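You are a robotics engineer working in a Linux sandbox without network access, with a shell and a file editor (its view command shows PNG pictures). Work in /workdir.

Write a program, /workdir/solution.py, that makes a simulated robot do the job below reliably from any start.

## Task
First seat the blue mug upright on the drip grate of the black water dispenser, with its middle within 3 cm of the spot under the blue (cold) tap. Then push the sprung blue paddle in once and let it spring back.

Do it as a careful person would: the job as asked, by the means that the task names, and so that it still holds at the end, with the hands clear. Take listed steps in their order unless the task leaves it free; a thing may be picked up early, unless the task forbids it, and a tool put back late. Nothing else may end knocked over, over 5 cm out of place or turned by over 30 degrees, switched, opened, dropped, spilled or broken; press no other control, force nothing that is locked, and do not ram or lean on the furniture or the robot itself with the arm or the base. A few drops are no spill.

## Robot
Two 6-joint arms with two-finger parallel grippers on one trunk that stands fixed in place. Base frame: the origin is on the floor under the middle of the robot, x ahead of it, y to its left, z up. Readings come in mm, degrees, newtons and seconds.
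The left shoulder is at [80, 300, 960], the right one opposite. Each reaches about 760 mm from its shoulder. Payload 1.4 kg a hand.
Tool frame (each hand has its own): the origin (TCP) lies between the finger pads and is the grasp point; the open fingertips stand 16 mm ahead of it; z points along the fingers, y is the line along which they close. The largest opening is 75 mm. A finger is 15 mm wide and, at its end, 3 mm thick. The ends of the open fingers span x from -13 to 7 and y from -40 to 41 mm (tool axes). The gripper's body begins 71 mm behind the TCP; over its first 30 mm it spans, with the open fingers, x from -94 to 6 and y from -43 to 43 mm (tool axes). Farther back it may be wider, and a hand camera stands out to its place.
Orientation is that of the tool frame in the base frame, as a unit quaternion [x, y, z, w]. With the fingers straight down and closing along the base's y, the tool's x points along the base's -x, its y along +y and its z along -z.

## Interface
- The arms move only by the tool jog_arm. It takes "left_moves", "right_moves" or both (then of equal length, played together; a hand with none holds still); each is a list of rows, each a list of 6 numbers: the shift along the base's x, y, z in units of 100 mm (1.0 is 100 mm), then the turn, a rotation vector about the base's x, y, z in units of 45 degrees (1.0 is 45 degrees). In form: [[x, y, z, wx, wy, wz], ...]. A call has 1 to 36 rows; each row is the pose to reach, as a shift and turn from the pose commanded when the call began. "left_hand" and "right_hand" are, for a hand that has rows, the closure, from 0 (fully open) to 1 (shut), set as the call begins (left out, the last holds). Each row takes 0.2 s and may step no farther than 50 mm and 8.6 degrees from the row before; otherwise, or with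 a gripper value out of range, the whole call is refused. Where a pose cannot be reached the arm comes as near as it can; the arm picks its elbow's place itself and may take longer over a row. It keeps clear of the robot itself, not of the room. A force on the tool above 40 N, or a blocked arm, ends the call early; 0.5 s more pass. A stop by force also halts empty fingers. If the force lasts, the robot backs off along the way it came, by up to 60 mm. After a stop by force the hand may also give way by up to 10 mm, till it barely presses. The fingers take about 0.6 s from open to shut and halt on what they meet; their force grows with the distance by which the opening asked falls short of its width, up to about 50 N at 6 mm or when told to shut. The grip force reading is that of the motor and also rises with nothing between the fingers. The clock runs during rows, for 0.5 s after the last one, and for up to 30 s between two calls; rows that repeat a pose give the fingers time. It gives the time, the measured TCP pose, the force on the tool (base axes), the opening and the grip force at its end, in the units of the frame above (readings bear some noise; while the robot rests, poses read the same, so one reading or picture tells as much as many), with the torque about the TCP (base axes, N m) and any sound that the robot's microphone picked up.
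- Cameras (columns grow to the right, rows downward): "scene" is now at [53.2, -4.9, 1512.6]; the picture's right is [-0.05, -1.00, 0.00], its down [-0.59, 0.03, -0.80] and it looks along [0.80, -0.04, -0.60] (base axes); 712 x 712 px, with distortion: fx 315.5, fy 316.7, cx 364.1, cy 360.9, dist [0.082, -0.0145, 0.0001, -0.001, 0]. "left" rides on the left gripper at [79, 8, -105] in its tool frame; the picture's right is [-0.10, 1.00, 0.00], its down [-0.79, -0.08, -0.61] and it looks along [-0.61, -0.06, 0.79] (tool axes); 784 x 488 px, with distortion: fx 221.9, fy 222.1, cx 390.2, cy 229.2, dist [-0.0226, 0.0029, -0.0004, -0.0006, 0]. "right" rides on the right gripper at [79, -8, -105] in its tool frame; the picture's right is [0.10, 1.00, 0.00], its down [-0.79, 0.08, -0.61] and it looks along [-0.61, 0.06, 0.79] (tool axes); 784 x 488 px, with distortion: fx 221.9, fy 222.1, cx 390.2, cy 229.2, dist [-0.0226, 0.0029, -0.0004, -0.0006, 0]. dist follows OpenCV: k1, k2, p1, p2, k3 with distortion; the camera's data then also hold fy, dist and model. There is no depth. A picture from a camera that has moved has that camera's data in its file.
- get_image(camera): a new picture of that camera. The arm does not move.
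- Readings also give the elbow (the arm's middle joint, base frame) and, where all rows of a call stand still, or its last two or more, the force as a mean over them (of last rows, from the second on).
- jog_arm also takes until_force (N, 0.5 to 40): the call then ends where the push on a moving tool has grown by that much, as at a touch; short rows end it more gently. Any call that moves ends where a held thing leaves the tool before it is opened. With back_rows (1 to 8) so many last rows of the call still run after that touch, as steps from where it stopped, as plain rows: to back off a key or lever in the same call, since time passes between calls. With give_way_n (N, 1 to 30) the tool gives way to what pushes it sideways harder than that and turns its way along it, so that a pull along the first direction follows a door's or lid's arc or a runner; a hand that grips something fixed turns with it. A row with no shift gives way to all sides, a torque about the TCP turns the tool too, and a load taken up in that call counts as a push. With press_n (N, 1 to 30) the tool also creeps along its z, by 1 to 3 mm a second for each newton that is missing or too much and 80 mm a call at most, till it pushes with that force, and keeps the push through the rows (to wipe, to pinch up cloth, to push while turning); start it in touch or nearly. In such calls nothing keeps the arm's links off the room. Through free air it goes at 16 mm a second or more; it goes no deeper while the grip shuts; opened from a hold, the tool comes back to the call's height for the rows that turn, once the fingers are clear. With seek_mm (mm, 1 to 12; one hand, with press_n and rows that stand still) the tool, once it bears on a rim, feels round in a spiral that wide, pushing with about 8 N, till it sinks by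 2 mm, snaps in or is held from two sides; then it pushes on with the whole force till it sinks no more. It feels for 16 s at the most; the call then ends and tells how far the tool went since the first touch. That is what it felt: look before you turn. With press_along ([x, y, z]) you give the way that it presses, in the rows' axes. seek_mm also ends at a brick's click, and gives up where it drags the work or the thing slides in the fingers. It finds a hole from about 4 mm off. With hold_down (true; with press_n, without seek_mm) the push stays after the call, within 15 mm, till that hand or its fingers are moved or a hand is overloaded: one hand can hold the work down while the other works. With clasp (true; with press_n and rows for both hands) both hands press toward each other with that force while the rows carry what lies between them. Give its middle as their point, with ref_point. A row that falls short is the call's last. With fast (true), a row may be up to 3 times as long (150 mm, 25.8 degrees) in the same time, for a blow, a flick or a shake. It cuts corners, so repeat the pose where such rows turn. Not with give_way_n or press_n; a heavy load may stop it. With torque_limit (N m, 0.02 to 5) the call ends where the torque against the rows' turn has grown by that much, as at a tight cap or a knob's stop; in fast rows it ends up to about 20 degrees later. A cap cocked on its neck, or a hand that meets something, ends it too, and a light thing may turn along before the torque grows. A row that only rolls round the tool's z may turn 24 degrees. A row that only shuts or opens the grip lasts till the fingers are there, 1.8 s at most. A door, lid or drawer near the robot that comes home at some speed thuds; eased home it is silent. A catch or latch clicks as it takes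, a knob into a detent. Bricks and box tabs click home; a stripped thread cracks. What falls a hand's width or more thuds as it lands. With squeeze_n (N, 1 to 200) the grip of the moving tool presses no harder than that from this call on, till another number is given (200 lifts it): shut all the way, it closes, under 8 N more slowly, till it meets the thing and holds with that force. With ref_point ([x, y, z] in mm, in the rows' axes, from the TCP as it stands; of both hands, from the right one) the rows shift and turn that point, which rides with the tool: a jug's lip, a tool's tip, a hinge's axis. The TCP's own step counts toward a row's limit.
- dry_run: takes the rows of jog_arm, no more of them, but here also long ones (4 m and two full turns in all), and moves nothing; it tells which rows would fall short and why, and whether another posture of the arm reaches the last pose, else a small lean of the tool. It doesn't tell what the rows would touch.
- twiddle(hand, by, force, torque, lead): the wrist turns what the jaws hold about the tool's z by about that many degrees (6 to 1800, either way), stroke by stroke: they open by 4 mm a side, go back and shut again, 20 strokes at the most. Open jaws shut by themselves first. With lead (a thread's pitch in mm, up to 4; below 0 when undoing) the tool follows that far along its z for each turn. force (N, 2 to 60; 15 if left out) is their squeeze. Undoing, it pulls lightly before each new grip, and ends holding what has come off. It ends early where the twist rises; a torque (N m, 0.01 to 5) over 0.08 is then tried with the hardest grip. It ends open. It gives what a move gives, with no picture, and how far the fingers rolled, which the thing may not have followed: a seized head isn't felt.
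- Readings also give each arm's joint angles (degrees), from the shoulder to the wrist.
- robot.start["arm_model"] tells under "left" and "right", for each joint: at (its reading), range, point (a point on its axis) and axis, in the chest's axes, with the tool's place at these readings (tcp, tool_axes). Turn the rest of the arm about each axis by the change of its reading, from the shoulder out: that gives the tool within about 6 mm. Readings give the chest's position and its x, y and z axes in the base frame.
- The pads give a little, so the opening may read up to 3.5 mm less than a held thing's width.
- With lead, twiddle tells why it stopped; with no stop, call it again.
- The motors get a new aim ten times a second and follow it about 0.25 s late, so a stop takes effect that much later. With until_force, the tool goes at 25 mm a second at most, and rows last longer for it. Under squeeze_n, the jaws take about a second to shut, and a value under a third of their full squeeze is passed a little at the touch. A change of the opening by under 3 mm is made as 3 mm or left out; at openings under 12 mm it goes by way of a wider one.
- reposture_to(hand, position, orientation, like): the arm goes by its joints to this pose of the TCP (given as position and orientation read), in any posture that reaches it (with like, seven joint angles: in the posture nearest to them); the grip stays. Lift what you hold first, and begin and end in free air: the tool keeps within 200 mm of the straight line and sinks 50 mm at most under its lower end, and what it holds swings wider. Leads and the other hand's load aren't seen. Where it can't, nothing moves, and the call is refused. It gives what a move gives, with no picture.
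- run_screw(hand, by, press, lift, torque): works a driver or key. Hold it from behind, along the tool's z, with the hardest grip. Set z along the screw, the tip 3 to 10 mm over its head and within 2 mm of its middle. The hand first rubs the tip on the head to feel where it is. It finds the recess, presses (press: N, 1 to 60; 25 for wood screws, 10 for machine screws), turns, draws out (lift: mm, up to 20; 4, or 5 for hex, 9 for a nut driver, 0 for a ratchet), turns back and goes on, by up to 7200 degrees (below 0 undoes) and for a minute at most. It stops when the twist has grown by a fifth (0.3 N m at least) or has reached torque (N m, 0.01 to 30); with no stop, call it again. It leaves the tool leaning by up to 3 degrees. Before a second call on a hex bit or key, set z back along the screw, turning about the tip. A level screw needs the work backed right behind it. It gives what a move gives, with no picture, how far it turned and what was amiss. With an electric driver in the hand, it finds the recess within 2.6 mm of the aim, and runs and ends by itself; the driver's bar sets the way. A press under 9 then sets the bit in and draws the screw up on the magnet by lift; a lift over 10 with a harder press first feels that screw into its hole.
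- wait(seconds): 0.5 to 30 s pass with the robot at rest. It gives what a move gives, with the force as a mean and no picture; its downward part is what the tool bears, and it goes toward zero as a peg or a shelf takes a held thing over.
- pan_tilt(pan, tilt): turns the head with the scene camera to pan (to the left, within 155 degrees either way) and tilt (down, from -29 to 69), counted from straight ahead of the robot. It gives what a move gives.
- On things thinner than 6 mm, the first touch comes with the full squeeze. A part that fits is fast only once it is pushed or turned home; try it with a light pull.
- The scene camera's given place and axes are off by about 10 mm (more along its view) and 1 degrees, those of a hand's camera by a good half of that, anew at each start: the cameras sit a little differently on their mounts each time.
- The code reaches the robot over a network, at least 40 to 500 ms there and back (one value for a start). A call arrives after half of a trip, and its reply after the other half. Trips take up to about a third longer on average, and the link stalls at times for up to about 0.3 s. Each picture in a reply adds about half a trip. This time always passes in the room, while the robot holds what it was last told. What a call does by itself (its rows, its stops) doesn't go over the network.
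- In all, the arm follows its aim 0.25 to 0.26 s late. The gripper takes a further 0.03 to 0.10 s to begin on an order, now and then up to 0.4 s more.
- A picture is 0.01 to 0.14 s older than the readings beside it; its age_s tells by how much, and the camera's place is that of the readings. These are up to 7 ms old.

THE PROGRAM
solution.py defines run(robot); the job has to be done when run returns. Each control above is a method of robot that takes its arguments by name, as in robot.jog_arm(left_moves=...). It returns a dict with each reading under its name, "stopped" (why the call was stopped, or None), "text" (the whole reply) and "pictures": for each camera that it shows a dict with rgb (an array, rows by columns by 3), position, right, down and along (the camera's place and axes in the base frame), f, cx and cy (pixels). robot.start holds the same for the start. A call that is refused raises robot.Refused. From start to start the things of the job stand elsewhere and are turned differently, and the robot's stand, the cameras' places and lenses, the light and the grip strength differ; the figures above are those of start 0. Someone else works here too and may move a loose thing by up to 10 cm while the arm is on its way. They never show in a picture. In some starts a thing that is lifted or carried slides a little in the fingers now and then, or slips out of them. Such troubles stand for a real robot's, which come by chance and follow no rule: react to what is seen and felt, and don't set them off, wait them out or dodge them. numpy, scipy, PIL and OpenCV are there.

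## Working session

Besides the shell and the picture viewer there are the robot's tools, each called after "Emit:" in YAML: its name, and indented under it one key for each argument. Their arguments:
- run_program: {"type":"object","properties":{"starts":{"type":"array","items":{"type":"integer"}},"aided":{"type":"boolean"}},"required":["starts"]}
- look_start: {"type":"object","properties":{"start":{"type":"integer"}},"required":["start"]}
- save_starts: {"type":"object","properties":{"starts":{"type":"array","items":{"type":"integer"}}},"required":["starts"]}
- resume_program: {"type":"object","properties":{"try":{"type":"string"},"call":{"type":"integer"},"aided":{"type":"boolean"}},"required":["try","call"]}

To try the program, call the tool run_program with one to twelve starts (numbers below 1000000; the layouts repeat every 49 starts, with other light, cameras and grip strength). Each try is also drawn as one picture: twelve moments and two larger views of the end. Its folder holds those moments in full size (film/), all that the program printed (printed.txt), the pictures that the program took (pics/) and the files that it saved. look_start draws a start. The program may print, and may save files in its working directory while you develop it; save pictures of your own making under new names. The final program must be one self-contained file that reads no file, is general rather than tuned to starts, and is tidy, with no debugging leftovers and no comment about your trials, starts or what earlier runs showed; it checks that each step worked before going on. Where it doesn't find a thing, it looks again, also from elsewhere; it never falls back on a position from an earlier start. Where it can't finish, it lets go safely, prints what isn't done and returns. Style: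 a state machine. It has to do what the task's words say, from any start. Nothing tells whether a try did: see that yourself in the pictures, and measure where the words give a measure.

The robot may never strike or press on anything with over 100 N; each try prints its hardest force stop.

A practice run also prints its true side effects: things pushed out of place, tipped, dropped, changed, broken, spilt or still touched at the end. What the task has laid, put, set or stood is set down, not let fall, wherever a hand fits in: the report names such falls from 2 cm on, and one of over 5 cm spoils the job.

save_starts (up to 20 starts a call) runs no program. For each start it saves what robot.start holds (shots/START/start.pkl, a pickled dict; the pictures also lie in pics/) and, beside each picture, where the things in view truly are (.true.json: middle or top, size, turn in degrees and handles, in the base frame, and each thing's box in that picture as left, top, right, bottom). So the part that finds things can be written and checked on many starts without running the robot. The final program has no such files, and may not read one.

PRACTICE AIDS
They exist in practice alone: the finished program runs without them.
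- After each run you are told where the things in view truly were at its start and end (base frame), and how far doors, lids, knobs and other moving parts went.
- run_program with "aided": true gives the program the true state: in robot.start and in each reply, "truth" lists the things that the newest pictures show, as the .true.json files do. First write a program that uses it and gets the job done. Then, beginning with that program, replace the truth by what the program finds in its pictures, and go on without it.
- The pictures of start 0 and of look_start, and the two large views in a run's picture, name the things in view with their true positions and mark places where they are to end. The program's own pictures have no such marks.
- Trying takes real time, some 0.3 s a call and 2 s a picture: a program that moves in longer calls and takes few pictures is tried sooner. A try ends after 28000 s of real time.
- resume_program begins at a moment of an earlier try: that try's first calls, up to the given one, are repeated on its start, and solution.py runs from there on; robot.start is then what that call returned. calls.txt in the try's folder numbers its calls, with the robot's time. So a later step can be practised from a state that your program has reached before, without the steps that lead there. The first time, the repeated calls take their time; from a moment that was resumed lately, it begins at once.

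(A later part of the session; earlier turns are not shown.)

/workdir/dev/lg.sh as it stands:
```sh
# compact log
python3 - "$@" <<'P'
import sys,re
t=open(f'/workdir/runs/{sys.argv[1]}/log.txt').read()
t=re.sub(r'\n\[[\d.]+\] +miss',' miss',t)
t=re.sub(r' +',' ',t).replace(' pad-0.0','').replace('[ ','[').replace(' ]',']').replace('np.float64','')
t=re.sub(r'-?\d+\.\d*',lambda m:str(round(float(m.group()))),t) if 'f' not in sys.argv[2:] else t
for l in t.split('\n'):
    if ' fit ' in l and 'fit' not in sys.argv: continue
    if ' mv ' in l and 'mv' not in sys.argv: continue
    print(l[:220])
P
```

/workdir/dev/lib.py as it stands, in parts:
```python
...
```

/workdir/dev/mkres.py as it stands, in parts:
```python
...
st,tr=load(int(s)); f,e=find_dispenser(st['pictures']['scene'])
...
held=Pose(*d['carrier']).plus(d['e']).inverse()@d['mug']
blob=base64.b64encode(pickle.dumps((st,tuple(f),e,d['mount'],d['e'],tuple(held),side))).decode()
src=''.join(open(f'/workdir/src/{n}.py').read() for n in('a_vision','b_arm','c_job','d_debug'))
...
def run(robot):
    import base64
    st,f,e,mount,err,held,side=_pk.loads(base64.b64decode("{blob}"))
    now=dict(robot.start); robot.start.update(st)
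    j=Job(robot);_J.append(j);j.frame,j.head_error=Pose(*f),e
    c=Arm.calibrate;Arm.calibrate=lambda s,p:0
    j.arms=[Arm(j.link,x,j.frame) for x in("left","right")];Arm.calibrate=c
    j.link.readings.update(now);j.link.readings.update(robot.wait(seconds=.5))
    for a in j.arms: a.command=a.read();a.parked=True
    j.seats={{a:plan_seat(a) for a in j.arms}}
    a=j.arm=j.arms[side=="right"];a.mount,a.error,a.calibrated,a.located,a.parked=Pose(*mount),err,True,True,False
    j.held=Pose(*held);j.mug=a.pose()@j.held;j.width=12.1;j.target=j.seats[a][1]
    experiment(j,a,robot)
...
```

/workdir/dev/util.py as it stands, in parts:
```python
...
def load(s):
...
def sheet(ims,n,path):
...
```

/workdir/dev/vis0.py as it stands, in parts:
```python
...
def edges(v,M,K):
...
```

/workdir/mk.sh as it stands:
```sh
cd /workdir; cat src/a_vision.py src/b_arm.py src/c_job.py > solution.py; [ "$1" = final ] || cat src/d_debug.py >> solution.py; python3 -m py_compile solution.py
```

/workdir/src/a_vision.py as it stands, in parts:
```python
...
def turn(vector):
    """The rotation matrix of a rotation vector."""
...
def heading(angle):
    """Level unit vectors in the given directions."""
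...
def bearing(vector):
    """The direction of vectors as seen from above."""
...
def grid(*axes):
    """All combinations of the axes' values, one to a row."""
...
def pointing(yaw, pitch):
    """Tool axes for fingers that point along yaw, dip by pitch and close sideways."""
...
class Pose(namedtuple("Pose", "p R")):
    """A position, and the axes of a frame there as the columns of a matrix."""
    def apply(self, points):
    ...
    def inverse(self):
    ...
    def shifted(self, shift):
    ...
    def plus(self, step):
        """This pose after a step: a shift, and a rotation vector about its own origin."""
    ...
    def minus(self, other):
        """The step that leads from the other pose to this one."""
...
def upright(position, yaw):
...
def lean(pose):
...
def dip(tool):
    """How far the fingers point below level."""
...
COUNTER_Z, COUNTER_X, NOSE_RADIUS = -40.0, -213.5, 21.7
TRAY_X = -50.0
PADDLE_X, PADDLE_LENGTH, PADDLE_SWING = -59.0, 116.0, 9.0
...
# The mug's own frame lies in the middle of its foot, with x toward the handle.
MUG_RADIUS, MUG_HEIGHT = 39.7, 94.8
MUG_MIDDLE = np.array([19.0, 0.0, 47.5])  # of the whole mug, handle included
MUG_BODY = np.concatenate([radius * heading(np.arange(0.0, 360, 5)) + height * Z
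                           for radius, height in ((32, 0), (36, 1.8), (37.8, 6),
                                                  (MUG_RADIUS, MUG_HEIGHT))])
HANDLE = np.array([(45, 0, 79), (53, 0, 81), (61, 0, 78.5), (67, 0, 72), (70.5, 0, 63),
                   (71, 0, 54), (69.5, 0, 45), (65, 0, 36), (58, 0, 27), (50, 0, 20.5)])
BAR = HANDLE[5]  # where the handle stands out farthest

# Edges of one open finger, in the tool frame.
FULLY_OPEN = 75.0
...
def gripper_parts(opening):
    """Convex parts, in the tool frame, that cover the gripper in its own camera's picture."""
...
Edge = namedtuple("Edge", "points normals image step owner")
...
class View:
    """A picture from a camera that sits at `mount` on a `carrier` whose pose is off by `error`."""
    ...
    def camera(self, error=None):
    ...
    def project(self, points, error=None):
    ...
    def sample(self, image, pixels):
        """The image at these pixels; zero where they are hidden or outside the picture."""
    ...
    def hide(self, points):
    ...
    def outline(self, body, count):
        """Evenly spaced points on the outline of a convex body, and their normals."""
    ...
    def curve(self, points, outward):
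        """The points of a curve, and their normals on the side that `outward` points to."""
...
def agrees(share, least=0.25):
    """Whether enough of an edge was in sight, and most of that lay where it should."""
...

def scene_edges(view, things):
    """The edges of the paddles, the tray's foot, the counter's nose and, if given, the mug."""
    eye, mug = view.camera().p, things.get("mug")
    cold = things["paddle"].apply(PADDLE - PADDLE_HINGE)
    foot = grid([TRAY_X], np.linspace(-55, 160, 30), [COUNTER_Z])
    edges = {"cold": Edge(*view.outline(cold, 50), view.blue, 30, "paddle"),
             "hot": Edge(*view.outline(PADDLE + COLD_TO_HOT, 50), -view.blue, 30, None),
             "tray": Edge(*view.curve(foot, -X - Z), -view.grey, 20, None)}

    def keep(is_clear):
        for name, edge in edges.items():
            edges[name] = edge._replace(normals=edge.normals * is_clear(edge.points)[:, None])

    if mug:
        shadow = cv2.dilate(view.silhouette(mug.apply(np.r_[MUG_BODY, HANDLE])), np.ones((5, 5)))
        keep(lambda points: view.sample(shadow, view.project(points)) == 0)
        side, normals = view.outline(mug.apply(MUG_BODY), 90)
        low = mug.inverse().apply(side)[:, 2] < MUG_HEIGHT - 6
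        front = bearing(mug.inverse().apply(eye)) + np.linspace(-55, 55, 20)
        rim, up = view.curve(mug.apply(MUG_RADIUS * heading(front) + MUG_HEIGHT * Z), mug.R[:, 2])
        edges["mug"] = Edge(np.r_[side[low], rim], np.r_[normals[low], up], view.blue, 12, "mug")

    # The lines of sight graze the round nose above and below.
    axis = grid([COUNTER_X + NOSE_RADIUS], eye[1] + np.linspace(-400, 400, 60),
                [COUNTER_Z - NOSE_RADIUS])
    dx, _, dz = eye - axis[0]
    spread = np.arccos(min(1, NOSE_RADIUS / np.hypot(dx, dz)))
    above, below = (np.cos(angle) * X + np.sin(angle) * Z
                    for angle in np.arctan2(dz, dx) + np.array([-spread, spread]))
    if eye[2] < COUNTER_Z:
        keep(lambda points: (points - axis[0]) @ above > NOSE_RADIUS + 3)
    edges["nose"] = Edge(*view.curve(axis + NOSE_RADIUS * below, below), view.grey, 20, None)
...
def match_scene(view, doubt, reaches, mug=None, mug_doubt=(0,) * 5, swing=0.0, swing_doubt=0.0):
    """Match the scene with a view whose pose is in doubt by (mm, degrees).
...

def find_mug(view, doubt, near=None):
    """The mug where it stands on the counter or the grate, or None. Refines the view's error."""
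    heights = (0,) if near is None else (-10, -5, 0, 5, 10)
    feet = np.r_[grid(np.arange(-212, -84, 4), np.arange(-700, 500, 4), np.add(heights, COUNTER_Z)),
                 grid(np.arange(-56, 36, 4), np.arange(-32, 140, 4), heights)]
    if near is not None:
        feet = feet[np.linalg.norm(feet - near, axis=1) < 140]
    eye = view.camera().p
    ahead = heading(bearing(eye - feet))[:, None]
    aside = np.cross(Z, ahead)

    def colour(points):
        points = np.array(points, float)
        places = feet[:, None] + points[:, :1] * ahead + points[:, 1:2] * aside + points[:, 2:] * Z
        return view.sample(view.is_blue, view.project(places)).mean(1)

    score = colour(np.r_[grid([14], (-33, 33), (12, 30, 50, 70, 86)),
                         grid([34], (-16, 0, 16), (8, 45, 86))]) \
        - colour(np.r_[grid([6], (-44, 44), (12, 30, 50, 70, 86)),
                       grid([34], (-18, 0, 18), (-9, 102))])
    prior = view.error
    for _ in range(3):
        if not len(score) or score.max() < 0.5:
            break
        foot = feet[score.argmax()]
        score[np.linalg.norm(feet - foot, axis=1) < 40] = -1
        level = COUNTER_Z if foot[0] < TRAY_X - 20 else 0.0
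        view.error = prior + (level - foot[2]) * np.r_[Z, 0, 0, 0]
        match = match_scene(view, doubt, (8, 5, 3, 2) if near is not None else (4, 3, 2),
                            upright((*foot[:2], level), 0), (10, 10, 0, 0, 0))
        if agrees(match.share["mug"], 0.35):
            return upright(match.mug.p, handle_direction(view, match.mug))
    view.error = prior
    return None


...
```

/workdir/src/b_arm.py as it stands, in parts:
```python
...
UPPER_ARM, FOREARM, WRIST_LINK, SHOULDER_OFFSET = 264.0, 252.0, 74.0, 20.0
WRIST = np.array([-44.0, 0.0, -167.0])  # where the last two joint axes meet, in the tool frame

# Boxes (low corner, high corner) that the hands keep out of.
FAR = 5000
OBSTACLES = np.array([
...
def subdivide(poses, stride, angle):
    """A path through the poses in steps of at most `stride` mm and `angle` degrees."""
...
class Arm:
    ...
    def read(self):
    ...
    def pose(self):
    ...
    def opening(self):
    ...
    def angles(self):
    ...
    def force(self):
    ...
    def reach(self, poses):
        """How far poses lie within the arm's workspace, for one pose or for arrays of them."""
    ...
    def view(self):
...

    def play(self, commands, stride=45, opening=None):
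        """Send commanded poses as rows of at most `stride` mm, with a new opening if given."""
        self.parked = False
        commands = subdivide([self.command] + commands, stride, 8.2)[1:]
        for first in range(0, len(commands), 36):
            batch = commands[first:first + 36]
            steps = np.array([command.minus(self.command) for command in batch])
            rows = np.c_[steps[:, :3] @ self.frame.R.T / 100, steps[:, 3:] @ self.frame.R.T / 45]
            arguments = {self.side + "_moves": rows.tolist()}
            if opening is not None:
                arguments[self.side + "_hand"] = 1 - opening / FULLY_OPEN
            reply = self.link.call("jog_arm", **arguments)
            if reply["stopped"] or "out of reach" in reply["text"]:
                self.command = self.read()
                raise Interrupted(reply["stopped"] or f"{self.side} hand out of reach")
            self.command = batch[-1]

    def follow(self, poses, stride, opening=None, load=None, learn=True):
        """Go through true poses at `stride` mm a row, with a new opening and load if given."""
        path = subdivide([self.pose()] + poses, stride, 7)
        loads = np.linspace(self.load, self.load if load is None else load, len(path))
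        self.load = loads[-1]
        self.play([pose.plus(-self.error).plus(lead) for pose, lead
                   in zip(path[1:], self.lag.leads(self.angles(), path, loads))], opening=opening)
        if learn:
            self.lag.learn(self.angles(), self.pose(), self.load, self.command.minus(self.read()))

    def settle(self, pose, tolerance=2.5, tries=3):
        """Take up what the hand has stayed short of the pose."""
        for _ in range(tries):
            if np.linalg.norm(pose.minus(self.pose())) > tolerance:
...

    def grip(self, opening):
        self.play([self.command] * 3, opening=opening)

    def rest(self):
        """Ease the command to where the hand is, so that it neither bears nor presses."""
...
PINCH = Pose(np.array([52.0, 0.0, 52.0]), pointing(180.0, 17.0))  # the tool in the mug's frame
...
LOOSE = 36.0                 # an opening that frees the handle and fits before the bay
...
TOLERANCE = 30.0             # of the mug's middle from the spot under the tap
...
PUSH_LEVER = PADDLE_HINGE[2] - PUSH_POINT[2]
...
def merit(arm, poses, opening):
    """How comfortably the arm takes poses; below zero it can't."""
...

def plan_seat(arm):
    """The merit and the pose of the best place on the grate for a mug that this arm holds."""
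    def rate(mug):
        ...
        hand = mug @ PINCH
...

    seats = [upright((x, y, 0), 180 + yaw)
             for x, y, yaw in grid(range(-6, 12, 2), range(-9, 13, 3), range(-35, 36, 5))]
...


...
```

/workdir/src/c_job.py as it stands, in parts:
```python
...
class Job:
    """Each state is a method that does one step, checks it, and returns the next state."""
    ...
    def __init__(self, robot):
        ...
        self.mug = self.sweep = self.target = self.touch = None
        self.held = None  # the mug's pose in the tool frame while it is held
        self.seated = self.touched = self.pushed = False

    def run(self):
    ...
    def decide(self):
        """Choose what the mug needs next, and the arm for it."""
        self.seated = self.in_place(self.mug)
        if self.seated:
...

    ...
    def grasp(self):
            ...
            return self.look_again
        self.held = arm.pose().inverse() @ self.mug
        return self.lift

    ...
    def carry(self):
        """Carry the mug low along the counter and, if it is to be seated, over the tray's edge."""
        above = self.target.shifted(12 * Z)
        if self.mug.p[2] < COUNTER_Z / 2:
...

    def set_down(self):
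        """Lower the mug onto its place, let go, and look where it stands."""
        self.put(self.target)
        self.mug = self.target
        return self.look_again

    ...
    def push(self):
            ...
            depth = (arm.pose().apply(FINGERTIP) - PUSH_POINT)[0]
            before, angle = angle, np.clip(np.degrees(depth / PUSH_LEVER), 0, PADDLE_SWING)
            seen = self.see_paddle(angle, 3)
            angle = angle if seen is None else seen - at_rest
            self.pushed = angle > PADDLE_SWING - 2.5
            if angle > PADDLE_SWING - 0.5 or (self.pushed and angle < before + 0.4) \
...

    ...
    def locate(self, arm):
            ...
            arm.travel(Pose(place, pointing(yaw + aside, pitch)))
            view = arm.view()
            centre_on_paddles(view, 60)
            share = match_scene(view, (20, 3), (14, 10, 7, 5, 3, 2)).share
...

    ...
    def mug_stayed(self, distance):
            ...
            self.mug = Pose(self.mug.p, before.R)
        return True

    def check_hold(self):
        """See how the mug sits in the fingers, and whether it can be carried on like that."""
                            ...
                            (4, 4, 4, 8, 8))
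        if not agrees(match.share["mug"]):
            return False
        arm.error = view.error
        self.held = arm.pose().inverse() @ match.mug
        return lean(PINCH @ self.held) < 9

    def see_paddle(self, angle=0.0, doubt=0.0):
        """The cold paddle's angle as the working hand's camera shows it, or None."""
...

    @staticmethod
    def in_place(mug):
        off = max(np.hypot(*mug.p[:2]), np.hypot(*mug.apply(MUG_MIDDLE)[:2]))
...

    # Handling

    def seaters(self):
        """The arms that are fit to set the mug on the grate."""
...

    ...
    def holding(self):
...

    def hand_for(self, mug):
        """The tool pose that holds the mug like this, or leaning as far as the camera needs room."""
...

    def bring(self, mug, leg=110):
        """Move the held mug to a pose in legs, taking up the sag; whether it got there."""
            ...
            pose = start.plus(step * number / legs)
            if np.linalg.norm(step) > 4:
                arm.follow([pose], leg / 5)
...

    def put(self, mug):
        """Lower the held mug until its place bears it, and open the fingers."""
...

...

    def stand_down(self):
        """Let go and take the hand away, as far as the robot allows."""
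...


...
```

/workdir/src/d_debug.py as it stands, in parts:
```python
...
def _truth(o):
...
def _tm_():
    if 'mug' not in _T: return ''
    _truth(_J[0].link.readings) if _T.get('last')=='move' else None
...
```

Emit:
resume_program:
  try: "017_start24"
  call: 33
  aided: true

```text
start 24: the program ran to its end; ended at 65 s after 24 calls; force stops 0; side effects: staff mug is still touched; picture: runs/018_start24/film.png
truly, at the start (base frame, mm): mug middle [577.0, -238.0, 980.0], turned -89.0 degrees; cold water drip grate top [674.0, -152.0, 973.0], turned -89.0 degrees; cold water paddle middle [620.0, -153.0, 1196.0], turned to -0.0 degrees (shut 0.0, open 9.0); cup lid middle [650.0, 182.0, 944.0], turned 99.0 degrees; cup lid middle [650.0, 182.0, 953.0], turned 23.0 degrees; cup lid middle [650.0, 182.0, 962.0], turned 135.0 degrees; cup lid middle [650.0, 182.0, 970.0], turned 82.0 degrees; cup lid middle [650.0, 182.0, 979.0], turned 168.0 degrees; cup lid middle [650.0, 182.0, 988.0], turned -159.0 degrees; cup lid middle [650.0, 182.0, 997.0], turned -58.0 degrees; cup lid middle [650.0, 182.0, 1006.0], turned -158.0 degrees; cup lid middle [650.0, 182.0, 1015.0], turned -132.0 degrees; cup lid middle [650.0, 182.0, 1024.0], turned 129.0 degrees; cup lid middle [650.0, 182.0, 1033.0], turned -129.0 degrees; cup lid middle [650.0, 182.0, 1042.0], turned 100.0 degrees; cup lid middle [650.0, 182.0, 1051.0], turned 172.0 degrees
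truly, at the end (base frame, mm): mug middle [523.0, -149.0, 997.0], turned -172.0 degrees; cold water drip grate top [674.0, -152.0, 973.0], turned -89.0 degrees; cold water paddle middle [620.0, -153.0, 1196.0], turned to -0.0 degrees (shut 0.0, open 9.0); hot water paddle middle [618.0, -49.0, 1196.0], turned to -0.0 degrees (shut 0.0, open 9.0); hot water safety key middle [614.0, -49.0, 1295.0], slid to -0.0 (shut 0.0, open 3.0); cup drawer middle [672.0, 20.0, 767.0], slid to 0.0 (shut 0.0, open 360.0); cup lid middle [650.0, 182.0, 1033.0], turned -129.0 degrees; cup lid middle [650.0, 182.0, 1024.0], turned 129.0 degrees; cup lid middle [650.0, 182.0, 1042.0], turned 100.0 degrees; cup lid middle [650.0, 182.0, 1015.0], turned -132.0 degrees; cup lid middle [650.0, 182.0, 1051.0], turned 172.0 degrees; cup lid middle [650.0, 182.0, 1006.0], turned -158.0 degrees; cup lid middle [650.0, 182.0, 1059.0], turned 59.0 degrees; cup lid middle [650.0, 182.0, 997.0], turned -58.0 degrees; cup lid middle [650.0, 182.0, 1068.0], turned -168.0 degrees; cup lid middle [650.0, 182.0, 988.0], turned -159.0 degrees
truly, parts that move: cold water paddle turns from 0 (shut) to 9 (open) degrees: -0 at the start, -0 to -0 on the way, -0 at the end; coffee drawer slides from 0 (shut) to 360 (open) mm: 0 at the start, 0 to 0 on the way, 0 at the end; carafe regular key slides from 0 (shut) to 3 (open) mm: -0 at the start, -0 to -0 on the way, -0 at the end; coffee stop key slides from 0 (shut) to 3 (open) mm: -0 at the start, -0 to -0 on the way, -0 at the end; hot water paddle turns from 0 (shut) to 9 (open) degrees: -0 at the start, -0 to -0 on the way, -0 at the end; hot water safety key slides from 0 (shut) to 3 (open) mm: -0 at the start, -0 to -0 on the way, -0 at the end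; large regular key slides from 0 (shut) to 3 (open) mm: -0 at the start, -0 to -0 on the way, -0 at the end; cup drawer slides from 0 (shut) to 360 (open) mm: 0 at the start, 0 to 0 on the way, 0 at the end
```

```bash
cd /workdir && sh dev/lg.sh 018_start24 f | cut -c1-200; cat > dev/t11.py <<'E'
from lib import *
r=sys.argv[1];ims=[]
for n in sys.argv[2:]:
    ims.append(pickle.load(open(f'/workdir/runs/{r}/slip{n}_right.pkl','rb'))[0]['rgb'][::-1,::-1])
sheet(ims,2,'/workdir/dev/o.png')
E
cd dev; python3 t11.py 018_start24 0 2 3 4
```

```text
[50.1] snap 0 52.3 13.5 [-166.8 1.8 68.9] | true [-123. 11.8] z-45 a-173 tilt37
[52.3] snap 1 51.7 13.5 [-166.8 1.8 68.9] | true [-123. 11.8] z-45 a-173 tilt37
[54.3] snap 2 51.8 13.5 [-140.8 2.4 68.4] | true [-98. 13.7] z-45 a-172 tilt37
[56.4] snap 3 52.2 13.5 [-155.2 1.7 67.1] | true [-109.1 10.9] z-45 a-172 tilt34
[58.4] snap 4 52.5 13.7 [-173.1 -0. 62.8] | true [-123.1 9.1] z-45 a-172 tilt30
[60.2] snap 5 51.5 13.7 [-181. -0.7 58.6] | true [-127.1 7.9] z-45 a-173 tilt26
[62.0] snap 6 51.9 13.7 [-181.1 -0.7 58.7] | true [-127.1 7.9] z-45 a-173 tilt26
[64.1] snap 7 52.0 13.5 [-186.3 -0.5 59.1] | true [-132.1 8.] z-44 a-173 tilt25
```

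View /workdir/dev/o.png

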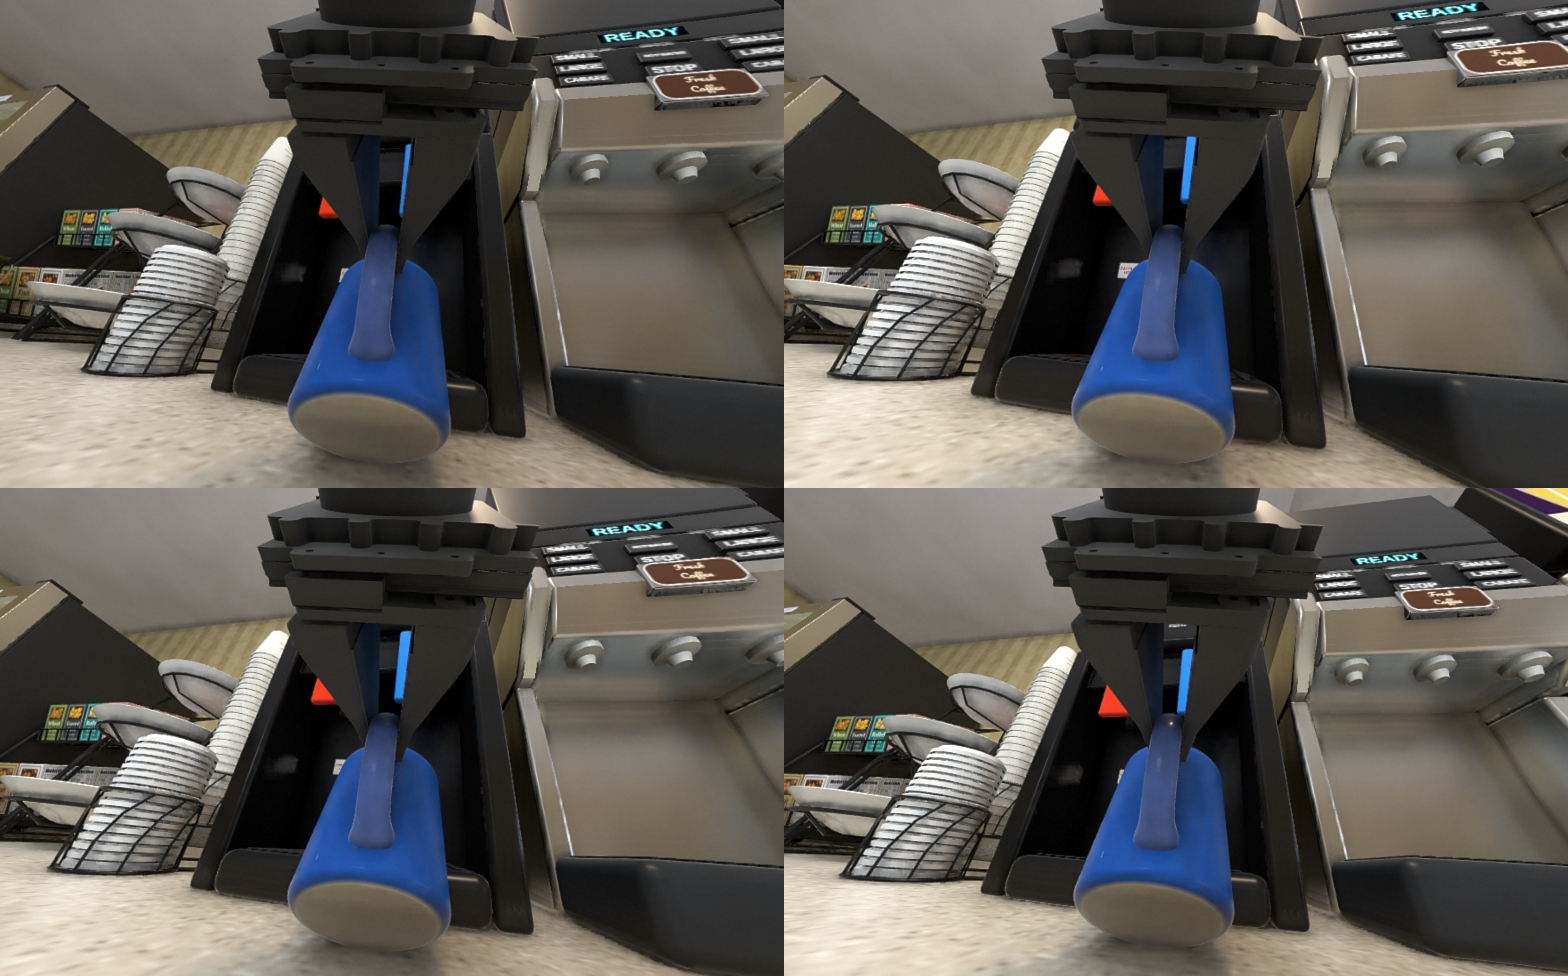

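```bash
cd /workdir && python3 - <<'E'
def rep(a,b):
    global s
    assert s.count(a)==1,a
    s=s.replace(a,b)
def between(a,b,new):
    global s
    i=s.index(a); j=s.index(b,i); s=s[:i]+new+s[j:]
p='/workdir/src/a_vision.py'; s=open(p).read()
rep("""BAR = HANDLE[5]  # where the handle stands out farthest
""","""BAR = HANDLE[5]                    # where the handle stands out farthest
TOE = np.array([-35.0, 0.0, 0.0])  # the edge of the foot opposite the handle
""")
rep('view.blue, 30, "paddle")','view.blue, 18, "paddle")')
rep('''def find_mug(view, doubt, near=None):''','''def mug_likeness(view, mugs):
    """For an array of poses whose x faces the camera: blue on the mug's wall and not around it."""
    def colour(points):
        places = mugs.p[:, None] + points @ np.swapaxes(mugs.R, 1, 2)
        return view.sample(view.is_blue, view.project(places)).mean(1)

    heights = (12, 30, 50, 70, 86)
    return (colour(np.r_[grid([14], (-33, 33), heights), grid([34], (-16, 0, 16), (8, 45, 86))])
            - colour(np.r_[grid([6], (-44, 44), heights), grid([34], (-18, 0, 18), (-9, 102))]))


def find_slipped(view, mug):
    """The likeliest pose of a held mug that may have slid and swung down about its handle."""
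    slips = grid(range(-24, 13, 3), (-3, 0, 3), range(-24, 13, 3), range(0, 85, 4))
    axes = mug.R @ turn(-slips[:, 3:] * Y)
    mugs = Pose(mug.apply(BAR + slips[:, :3]) - axes @ BAR, axes)
    best = np.argmax(mug_likeness(view, mugs) - 0.004 * np.linalg.norm(slips, axis=1))
    return Pose(mugs.p[best], mugs.R[best])


def find_mug(view, doubt, near=None):''')
between("    eye = view.camera().p\n    ahead = heading(bearing(eye - feet))","    prior = view.error\n    for _ in range(3)",
"    score = mug_likeness(view, Pose(feet, turn(bearing(view.camera().p - feet)[:, None] * Z)))\n")
rep("""        feet = feet[np.linalg.norm(feet - near, axis=1) < 140]
""","""        distances = np.linalg.norm(feet - near, axis=1)
        feet = feet[distances < distances.min() + 140]
""")
rep("if not len(score) or score.max() < 0.5:","if score.max() < 0.5:")
between("        side, normals = view.outline(mug.apply(MUG_BODY), 90)","\n    # The lines of sight graze","        edges[\"mug\"] = mug_edge(view, mug)\n")
rep('''def scene_edges(view, things):''','''def mug_edge(view, mug):
    """The border of the mug's blue wall: its sides, the near rim and the foot."""
    eye = mug.inverse().apply(view.camera().p)
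    front, up = heading(bearing(eye) + np.linspace(-55, 55, 20)), mug.R[:, 2]
    parts = [view.curve(mug.apply(MUG_RADIUS * front + MUG_HEIGHT * Z), up)]
    side, normals = view.outline(mug.apply(MUG_BODY), 90)
    heights = mug.inverse().apply(side)[:, 2]
    is_wall = heights < MUG_HEIGHT - 6
    if eye[2] < -10:
        parts.append(view.curve(mug.apply(SOLE_RADIUS * front), -up))
        is_wall &= heights > 4
    parts.append((side[is_wall], normals[is_wall]))
    return Edge(*map(np.concatenate, zip(*parts)), view.blue, 12, "mug")


def scene_edges(view, things):''')
rep("MUG_RADIUS, MUG_HEIGHT = 39.7, 94.8","MUG_RADIUS, MUG_HEIGHT, SOLE_RADIUS = 39.7, 94.8, 34.0")
open(p,'w').write(s)

p='/workdir/src/b_arm.py'; s=open(p).read()
rep('''    def play(self, commands, stride=45, opening=None):
        """Send commanded poses as rows of at most `stride` mm, with a new opening if given."""''','''    def play(self, commands, stride=45, opening=None, squeeze=FULL_SQUEEZE):
        """Send commanded poses as rows of at most `stride` mm, with a new grip if given."""''')
rep("""                arguments[self.side + "_hand"] = 1 - opening / FULLY_OPEN
""","""                arguments[self.side + "_hand"] = 1 - opening / FULLY_OPEN
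                arguments["squeeze_n"] = squeeze
""")
rep("""    def grip(self, opening):
        self.play([self.command] * 3, opening=opening)""","""    def grip(self, opening, squeeze=FULL_SQUEEZE):
        self.play([self.command] * 3, opening=opening, squeeze=squeeze)""")
rep("""in the tool frame

# Boxes""","""in the tool frame
FULL_SQUEEZE, LIGHT_SQUEEZE = 200, 4    # newtons; in the light one a pinched handle can pivot

# Boxes""")
open(p,'w').write(s)

p='/workdir/src/c_job.py'; s=open(p).read()
between("        view = arm.view()\n        match = match_scene(view, (3, 1.5)","        if not agrees(match.share[\"mug\"]):",'''        view, mug = arm.view(), arm.pose() @ self.held
        slipped = find_slipped(view, mug)
        if np.linalg.norm(slipped.minus(mug)) > 16:
            mug = slipped
        match = match_scene(view, (3, 1.5), (16, 12, 8, 5, 3, 2), mug, (4, 4, 4, 8, 8))
''')
between("    def put(self, mug):","    def stand_down",'''    def roll_upright(self, place):
        """Stand the held mug's toe at its place, loosen the pinch, and roll it onto its foot."""
        arm = self.arm
        shift = place.apply(TOE) - (arm.pose() @ self.held).apply(TOE)
        arm.play([arm.command.shifted(shift * (1, 1, 0))], 8)
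        shift = place.apply(TOE) - (arm.pose() @ self.held).apply(TOE)
        hand = arm.pose().shifted(shift)
        arm.follow([hand], 4, load=0.0, learn=False)
        mug = hand @ self.held
        if lean(mug) > 5:
            pivot = HANDLE[np.argmin(np.linalg.norm(self.held.apply(HANDLE), axis=1))]
            toe, own = upright(TOE, 0), self.held.apply(pivot)
            roll = subdivide([mug @ toe, place @ toe], 45, 3)
            axes = pointing(bearing(hand.R[:, 2]), np.linspace(dip(hand), dip(PINCH), len(roll)))
            arm.grip(0, LIGHT_SQUEEZE)
            arm.follow([Pose(stage.apply(pivot - TOE) - R @ own, R)
                        for stage, R in zip(roll, axes)], 8, learn=False)

    def let_go(self):
        """Free the working hand: a mug in it goes onto the nearest level place."""
        if self.held and self.holding():
            self.check_hold()
            mug = self.arm.pose() @ self.held
            x, y, z = mug.apply(TOE)
            if x > TRAY_X and z > COUNTER_Z / 2:
                toe = (38, np.clip(y, -15, 15), 0)
            else:
                toe = (np.interp(lean(mug), (45, 60), (-108, -130)), y, COUNTER_Z)
            self.roll_upright(upright(toe, bearing(mug.R[:, 1]) - 90) @ upright(-TOE, 0))
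        if self.held:
            self.unhand()

    def unhand(self):
        """Open the fingers once they neither bear nor press."""
        self.arm.rest()
        self.mug, self.held = self.arm.pose() @ self.held, None
        self.arm.grip(LOOSE)

''')
rep("""        self.put(self.target)
        self.mug = self.target
""","""        self.arm.follow([self.hand_for(self.target)], 2.5, load=0.0, learn=False)
        if not self.check_hold():
            return self.recover
        self.unhand()
""")
between("        above = self.target.shifted(12 * Z)","    def set_down",'''        above = self.target.shifted(18 * Z)
        if self.mug.p[2] < COUNTER_Z / 2:
            lane = Pose(np.array([-135, self.mug.p[1], COUNTER_Z + 16]), self.mug.R)
            ahead = Pose(np.array([-125, above.p[1], COUNTER_Z + 16]), above.R)
            if not (self.bring(lane) and self.bring(ahead) and self.check_hold()):
                return self.recover
            if self.target.p[2] > COUNTER_Z / 2:
                if not self.bring(Pose(np.r_[-105, above.p[1:]], above.R)):
                    return self.recover
        if not (self.bring(above, 65) and self.check_hold()):
            return self.recover
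        return self.set_down

''')
rep("""        self.held = arm.pose().inverse() @ self.mug
        return self.lift""","""        self.held, self.width = arm.pose().inverse() @ self.mug, arm.opening()
        return self.lift""")
rep("""        self.held = None  # the mug's pose in the tool frame while it is held
""","""        self.held = None  # the mug's pose in the tool frame while it is held
        self.width = 0.0  # the opening at which it was last seen to sit well
""")
rep("""        self.held = arm.pose().inverse() @ match.mug
""","""        self.held, self.width = arm.pose().inverse() @ match.mug, arm.opening()
""")
between("            if np.linalg.norm(step) > 4:","        return True\n\n    def roll",'''            for _ in range(3):
                if np.linalg.norm(pose.minus(arm.pose())) > 4.5:
                    arm.follow([pose], 22, learn=False)
                    if not self.still_held(pose):
                        return False
                    arm.learn()
            if np.linalg.norm(pose.p - arm.pose().p) > 10:
                return False
''')
rep('''    def hand_for(self, mug):''','''    def still_held(self, pose):
        """Look at the mug if the fingers have given, or the hand has risen above its pose."""
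        arm = self.arm
        steady = abs(arm.opening() - self.width) < 0.7 and arm.pose().p[2] < pose.p[2] + 7
        return self.holding() and (steady or self.check_hold())

    def hand_for(self, mug):''')
open(p,'w').write(s)
p='/workdir/src/b_arm.py'; s=open(p).read()
rep("""        if learn:
            self.lag.learn(self.angles(), self.pose(), self.load, self.command.minus(self.read()))
""","""        if learn:
            self.learn()

    def learn(self):
        self.lag.learn(self.angles(), self.pose(), self.load, self.command.minus(self.read()))
""")
open(p,'w').write(s)
E
cat > dev/t11.py <<'E'
from lib import *
r=sys.argv[1];ims=[]
for n in sys.argv[2:]:
    p,rd,mt,e,held,op,T=pickle.load(open(f'/workdir/runs/{r}/slip{n}_right.pkl','rb'))
    v=View(p,Pose(*rd),Pose(*mt),e); h=Pose(*rd).plus(e)
    for part in gripper_parts(op): v.hide(h.apply(part))
    m0=h@Pose(*held); m=find_slipped(v,m0); M=match_scene(v,(3,1.5),(16,12,8,5,3,2),m,(4,4,4,8,8))
    print(n,m.minus(m0),round(lean(m)),round(lean(M.mug)),T['mug']['tilt'],M.mug.apply(TOE),M.share['mug'],v.error-e,(h.inverse()@M.mug).inverse().p)
E
cd dev; python3 t11.py 018_start24 0 2 3 4 5 7
```

```text
0 [-43.3  -7.1 -47.7  -6.1  35.5   0.3] 34 37 37 [-131.5    9.8  -42.2] (np.float64(0.810126582278481), np.float64(0.8481012658227848)) [-0.2  0.3 -1.3  0.7 -1.4 -0.3] [60.4 -2.4 67.5]
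2 [-43.4  -6.7 -47.8  -5.9  35.5   0.4] 34 36 37 [-103.7   12.   -42. ] (np.float64(0.8354430379746836), np.float64(0.8481012658227848)) [ 0.5  2.5 -0.9  0.3 -2.   0.5] [61.1  0.8 66.7]
3 [-41.5  -5.9 -49.5  -5.9  35.5   0.7] 32 34 34 [-112.8   15.5  -42.3] (np.float64(0.8354430379746836), np.float64(0.8481012658227848)) [ 2.7  4.5 -1.2  0.6 -1.3 -0.7] [63.2  1.  65.7]
4 [-39.   -4.6 -51.6  -5.5  35.6   1.1] 29 30 30 [-123.2   11.4  -42.8] (np.float64(0.825), np.float64(0.8625)) [ 1.8  2.2 -0.5 -0.2 -1.4 -0.6] [62.2 -0.9 65.8]
5 [-36.6  -2.9 -53.5  -5.   35.6   1.5] 26 26 26 [-123.4   12.   -42.5] (np.float64(0.825), np.float64(0.8625)) [ 2.2  2.5  0.3 -0.3 -1.7 -0.7] [62.4 -0.7 65. ]
7 [-16.   -1.6 -35.   -3.   19.8   0.5] 14 26 25 [-127.3   10.6  -41.7] (np.float64(0.8048780487804879), np.float64(0.8292682926829268)) [ 1.8  2.1  0.5 -0.1 -1.  -0.3] [62.9 -0.3 64.7]
```

```bash
cd /workdir && sed -i 's/- 0.004 \* np.linalg.norm(slips/- 0.002 * np.linalg.norm(slips/' src/a_vision.py && python3 - <<'E'
def rep(a,b):
    global s
    assert s.count(a)==1,a
    s=s.replace(a,b)
def between(a,b,new):
    global s
    i=s.index(a); j=s.index(b,i); s=s[:i]+new+s[j:]
p='/workdir/src/b_arm.py'; s=open(p).read()
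between("def plan_seat(arm):","    seats = [",'''def off_spot(mug):
    """How far the mug's middle, taken with or without the handle, is from the spot."""
    return max(np.hypot(*mug.p[:2]), np.hypot(*mug.apply(MUG_MIDDLE)[:2]))


def plan_seat(arm):
    """The merit and the pose of the best place on the grate for a mug that this arm holds."""
    def rate(mug):
        hand = mug @ PINCH
        return min(merit(arm, hand, LOOSE), merit(arm, hand.shifted(20 * Z), LOOSE), 14,
                   1.3 * (TOLERANCE - 3 - off_spot(mug))) - 0.1 * off_spot(mug)

''')
open(p,'w').write(s)
p='/workdir/src/c_job.py'; s=open(p).read()
between("    @staticmethod\n    def in_place","    # Handling",'''    def in_place(self):
        """Whether the mug is seated: before the push, with a margin if the arms' reach allows."""
        best = min(off_spot(seat) for _, seat in self.seats.values())
        limit = TOLERANCE if self.touched else min(best + 6 + 3 * self.placings, TOLERANCE - 2)
        return self.mug.p[2] > COUNTER_Z / 2 and off_spot(self.mug) < limit

''')
rep("self.in_place(self.mug)","self.in_place()")
rep("""        self.seated = self.touched = self.pushed = False
""","""        self.placings = 0
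        self.seated = self.touched = self.pushed = False
""")
rep("""        self.unhand()
        return self.look_again""","""        self.unhand()
        self.placings += 1
        return self.look_again""")
rep("best = min(off_spot(seat) for _, seat in self.seats.values())","best = max(off_spot(self.seats[arm][1]) for arm in self.seaters())")
rep("""            if angle > PADDLE_SWING - 0.5 or (self.pushed and angle < before + 0.4) \\
                    or np.linalg.norm(arm.force()) > 34:
                break
            further = 2.5 +""","""            if angle > PADDLE_SWING - 0.4 or (self.pushed and angle < before + 0.3) \\
                    or np.linalg.norm(arm.force()) > 34:
                break
            further = 4 +""")
rep("""            before, angle = angle, np.clip(np.degrees(depth / PUSH_LEVER), 0, PADDLE_SWING)
            seen = self.see_paddle(angle, 3)
            angle = angle if seen is None else seen - at_rest
""","""            before, felt = angle, np.degrees(depth / PUSH_LEVER)
            seen = self.see_paddle(np.clip(felt, 0, PADDLE_SWING), 3)
            angle = felt - 1.5 if seen is None else seen - at_rest
""")
open(p,'w').write(s)
E
cat > src/e_slip.py <<'E'
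def experiment(j,a,robot):
    a.command=a.read().shifted(np.array([6.1,-.5,26]));a.load=1.0
    j.survey=j.recover; j.run()
E
python3 dev/mkres.py 017_start24 24 12 right src/e_slip.py
```

```text
(no output)
```

Emit:
resume_program:
  try: "017_start24"
  call: 33
  aided: true

```text
start 24: the program crashed; ended at 51 s after 2 calls; force stops 0; side effects: staff mug is still touched; picture: runs/019_start24/film.png
truly, at the start (base frame, mm): mug middle [577.0, -238.0, 980.0], turned -89.0 degrees; cold water drip grate top [674.0, -152.0, 973.0], turned -89.0 degrees; cold water paddle middle [620.0, -153.0, 1196.0], turned to -0.0 degrees (shut 0.0, open 9.0); cup lid middle [650.0, 182.0, 944.0], turned 99.0 degrees; cup lid middle [650.0, 182.0, 953.0], turned 23.0 degrees; cup lid middle [650.0, 182.0, 962.0], turned 135.0 degrees; cup lid middle [650.0, 182.0, 970.0], turned 82.0 degrees; cup lid middle [650.0, 182.0, 979.0], turned 168.0 degrees; cup lid middle [650.0, 182.0, 988.0], turned -159.0 degrees; cup lid middle [650.0, 182.0, 997.0], turned -58.0 degrees; cup lid middle [650.0, 182.0, 1006.0], turned -158.0 degrees; cup lid middle [650.0, 182.0, 1015.0], turned -132.0 degrees; cup lid middle [650.0, 182.0, 1024.0], turned 129.0 degrees; cup lid middle [650.0, 182.0, 1033.0], turned -129.0 degrees; cup lid middle [650.0, 182.0, 1042.0], turned 100.0 degrees; cup lid middle [650.0, 182.0, 1051.0], turned 172.0 degrees
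truly, at the end (base frame, mm): mug middle [532.0, -145.0, 1001.0], turned -172.0 degrees; cold water drip grate top [674.0, -152.0, 973.0], turned -89.0 degrees; cold water paddle middle [620.0, -153.0, 1196.0], turned to -0.0 degrees (shut 0.0, open 9.0); hot water paddle middle [618.0, -49.0, 1196.0], turned to -0.0 degrees (shut 0.0, open 9.0); hot water safety key middle [614.0, -49.0, 1295.0], slid to -0.0 (shut 0.0, open 3.0); cup lid middle [650.0, 182.0, 1042.0], turned 100.0 degrees; cup lid middle [650.0, 182.0, 1033.0], turned -129.0 degrees; cup lid middle [650.0, 182.0, 1051.0], turned 172.0 degrees; cup lid middle [650.0, 182.0, 1024.0], turned 129.0 degrees; cup lid middle [650.0, 182.0, 1059.0], turned 59.0 degrees; cup lid middle [650.0, 182.0, 1015.0], turned -132.0 degrees; cup lid middle [650.0, 182.0, 1068.0], turned -168.0 degrees; cup lid middle [650.0, 182.0, 1006.0], turned -158.0 degrees; cup drawer middle [672.0, 20.0, 767.0], slid to 0.0 (shut 0.0, open 360.0); cup lid middle [650.0, 182.0, 1077.0], turned -171.0 degrees; cup lid middle [650.0, 182.0, 997.0], turned -58.0 degrees
truly, parts that move: cold water paddle turns from 0 (shut) to 9 (open) degrees: -0 at the start, -0 to -0 on the way, -0 at the end; hot water paddle turns from 0 (shut) to 9 (open) degrees: -0 at the start, -0 to -0 on the way, -0 at the end; hot water safety key slides from 0 (shut) to 3 (open) mm: -0 at the start, -0 to -0 on the way, -0 at the end; cup drawer slides from 0 (shut) to 360 (open) mm: 0 at the start, 0 to 0 on the way, 0 at the end
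Traceback (most recent call last):
  File "solution.py", line 1368, in run
    experiment(j,a,robot)
    ~~~~~~~~~~^^^^^^^^^^^
  File "solution.py", line 1371, in experiment
    j.survey=j.recover; j.run()
                        ~~~~~^^
  File "solution.py", line 902, in run
    state = state()
  File "solution.py", line 1316, in g
    r=f(s,*a,**k)
  File "solution.py", line 1065, in recover
    self.let_go()
    ~~~~~~~~~~~^^
  File "solution.py", line 1264, in let_go
    self.check_hold()
    ~~~~~~~~~~~~~~~^^
  File "solution.py", line 1317, in g
    if after: after(s,r,*a,**k)
              ~~~~~^^^^^^^^^^^^
  File "solution.py", line 1324, in <lambda>
    _wrap(Job,'check_hold',lambda s,r:_log(' hold',r,_m(s.arm.pose()@s.held),'inhand',(PINCH@s.held).minus(upright((0,0,0),0)),'e',s.arm.error,_tm_()))
                                                                                                                                               ~~~~^^
  File "solution.py", line 1308, in _tm_
    g=_T['cold water drip grate'];F=upright(g['top'],g['yaw']+90);m=_T['mug'];a=wrap(m['yaw']-g['yaw']-90)
      ~~^^^^^^^^^^^^^^^^^^^^^^^^^
KeyError: 'cold water drip grate'
```

```bash
cd /workdir && sh dev/lg.sh 019_start24 mv | sed 's/reach[0-9-]* clr[0-9-]* //;s/F \[[^]]*\] //' | cut -c1-170
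```

```text
[50] STATE recover right 
```

```bash
cd /workdir && python3 - <<'E'
s=open('dev/mkres.py').read()
s=s.replace("blob=base64","st['truth']=tr if isinstance(tr,list) else list(tr.values())\nblob=base64").replace("    j=Job(robot);","    _truth(st);j=Job(robot);")
open('dev/mkres.py','w').write(s)
s=open('src/d_debug.py').read()
s=s.replace("if 'mug' not in _T: return ''","if 'mug' not in _T or 'cold water drip grate' not in _T: return ''")
open('src/d_debug.py','w').write(s)
E
python3 dev/mkres.py 017_start24 24 12 right src/e_slip.py
cat > dev/l2.sh <<'E'
sh /workdir/dev/lg.sh "$@" | sed 's/reach[0-9-]* clr[0-9-]* //;s/F \[[^]]*\] //;s/ e \[[^]]*\]//;s/ lean0//;s/ tilt0//;s/STATE //' | cut -c1-170
E
```

```text
(no output)
```

Emit:
resume_program:
  try: "017_start24"
  call: 33
  aided: true

```text
start 24: the program ran to its end; ended at 198 s after 135 calls; force stops 0; side effects: none; picture: runs/020_start24/film.png
truly, at the start (base frame, mm): mug middle [577.0, -238.0, 980.0], turned -89.0 degrees; cold water drip grate top [674.0, -152.0, 973.0], turned -89.0 degrees; cold water paddle middle [620.0, -153.0, 1196.0], turned to -0.0 degrees (shut 0.0, open 9.0); cup lid middle [650.0, 182.0, 944.0], turned 99.0 degrees; cup lid middle [650.0, 182.0, 953.0], turned 23.0 degrees; cup lid middle [650.0, 182.0, 962.0], turned 135.0 degrees; cup lid middle [650.0, 182.0, 970.0], turned 82.0 degrees; cup lid middle [650.0, 182.0, 979.0], turned 168.0 degrees; cup lid middle [650.0, 182.0, 988.0], turned -159.0 degrees; cup lid middle [650.0, 182.0, 997.0], turned -58.0 degrees; cup lid middle [650.0, 182.0, 1006.0], turned -158.0 degrees; cup lid middle [650.0, 182.0, 1015.0], turned -132.0 degrees; cup lid middle [650.0, 182.0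, 1024.0], turned 129.0 degrees; cup lid middle [650.0, 182.0, 1033.0], turned -129.0 degrees; cup lid middle [650.0, 182.0, 1042.0], turned 100.0 degrees; cup lid middle [650.0, 182.0, 1051.0], turned 172.0 degrees
truly, at the end (base frame, mm): mug middle [662.0, -143.0, 1020.0], turned -168.0 degrees; cold water drip grate top [674.0, -152.0, 973.0], turned -89.0 degrees; cold water paddle middle [620.0, -153.0, 1196.0], turned to -0.0 degrees (shut 0.0, open 9.0); tea sachet middle [603.0, 671.0, 974.0], turned -89.0 degrees; tea sachet middle [612.0, 671.0, 974.0], turned -89.0 degrees; creamer cup middle [695.0, 449.0, 1004.0], turned 1.0 degrees; creamer cup middle [695.0, 412.0, 1008.0], turned 119.0 degrees; tea sachet middle [637.0, 672.0, 1045.0], turned -89.0 degrees; creamer cup middle [700.0, 492.0, 1008.0], turned -20.0 degrees; creamer cup middle [709.0, 471.0, 1027.0], turned -68.0 degrees; tea sachet middle [646.0, 671.0, 1045.0], turned -89.0 degrees; carafe regular key middle [622.0, -381.0, 1365.0], slid to -0.0 (shut 0.0, open 3.0); creamer cup middle [725.0, 388.0, 1004.0], turned -13.0 degrees; cinnamon packet middle [729.0, 423.0, 1174.0], turned -8.0 degrees; creamer cup middle [727.0, 428.0, 994.0], turned -95.0 degrees; creamer cup middle [728.0, 466.0, 994.0], turned -175.0 degrees
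truly, parts that move: cold water paddle turns from 0 (shut) to 9 (open) degrees: -0 at the start, -0 to 9 on the way, -0 at the end; hot water paddle turns from 0 (shut) to 9 (open) degrees: -0 at the start, -0 to -0 on the way, -0 at the end; hot water safety key slides from 0 (shut) to 3 (open) mm: -0 at the start, -0 to -0 on the way, -0 at the end; cup drawer slides from 0 (shut) to 360 (open) mm: 0 at the start, 0 to 0 on the way, 0 at the end; carafe regular key slides from 0 (shut) to 3 (open) mm: -0 at the start, -0 to -0 on the way, -0 at the end; large regular key slides from 0 (shut) to 3 (open) mm: -0 at the start, -0 to -0 on the way, -0 at the end; coffee drawer slides from 0 (shut) to 360 (open) mm: 0 at the start, 0 to 0 on the way, 0 at the end; small regular key slides from 0 (shut) to 3 (open) mm: -0 at the start, -0 to -0 on the way, -0 at the end
Done: the mug stands under the cold tap, and the paddle was pushed once.
```

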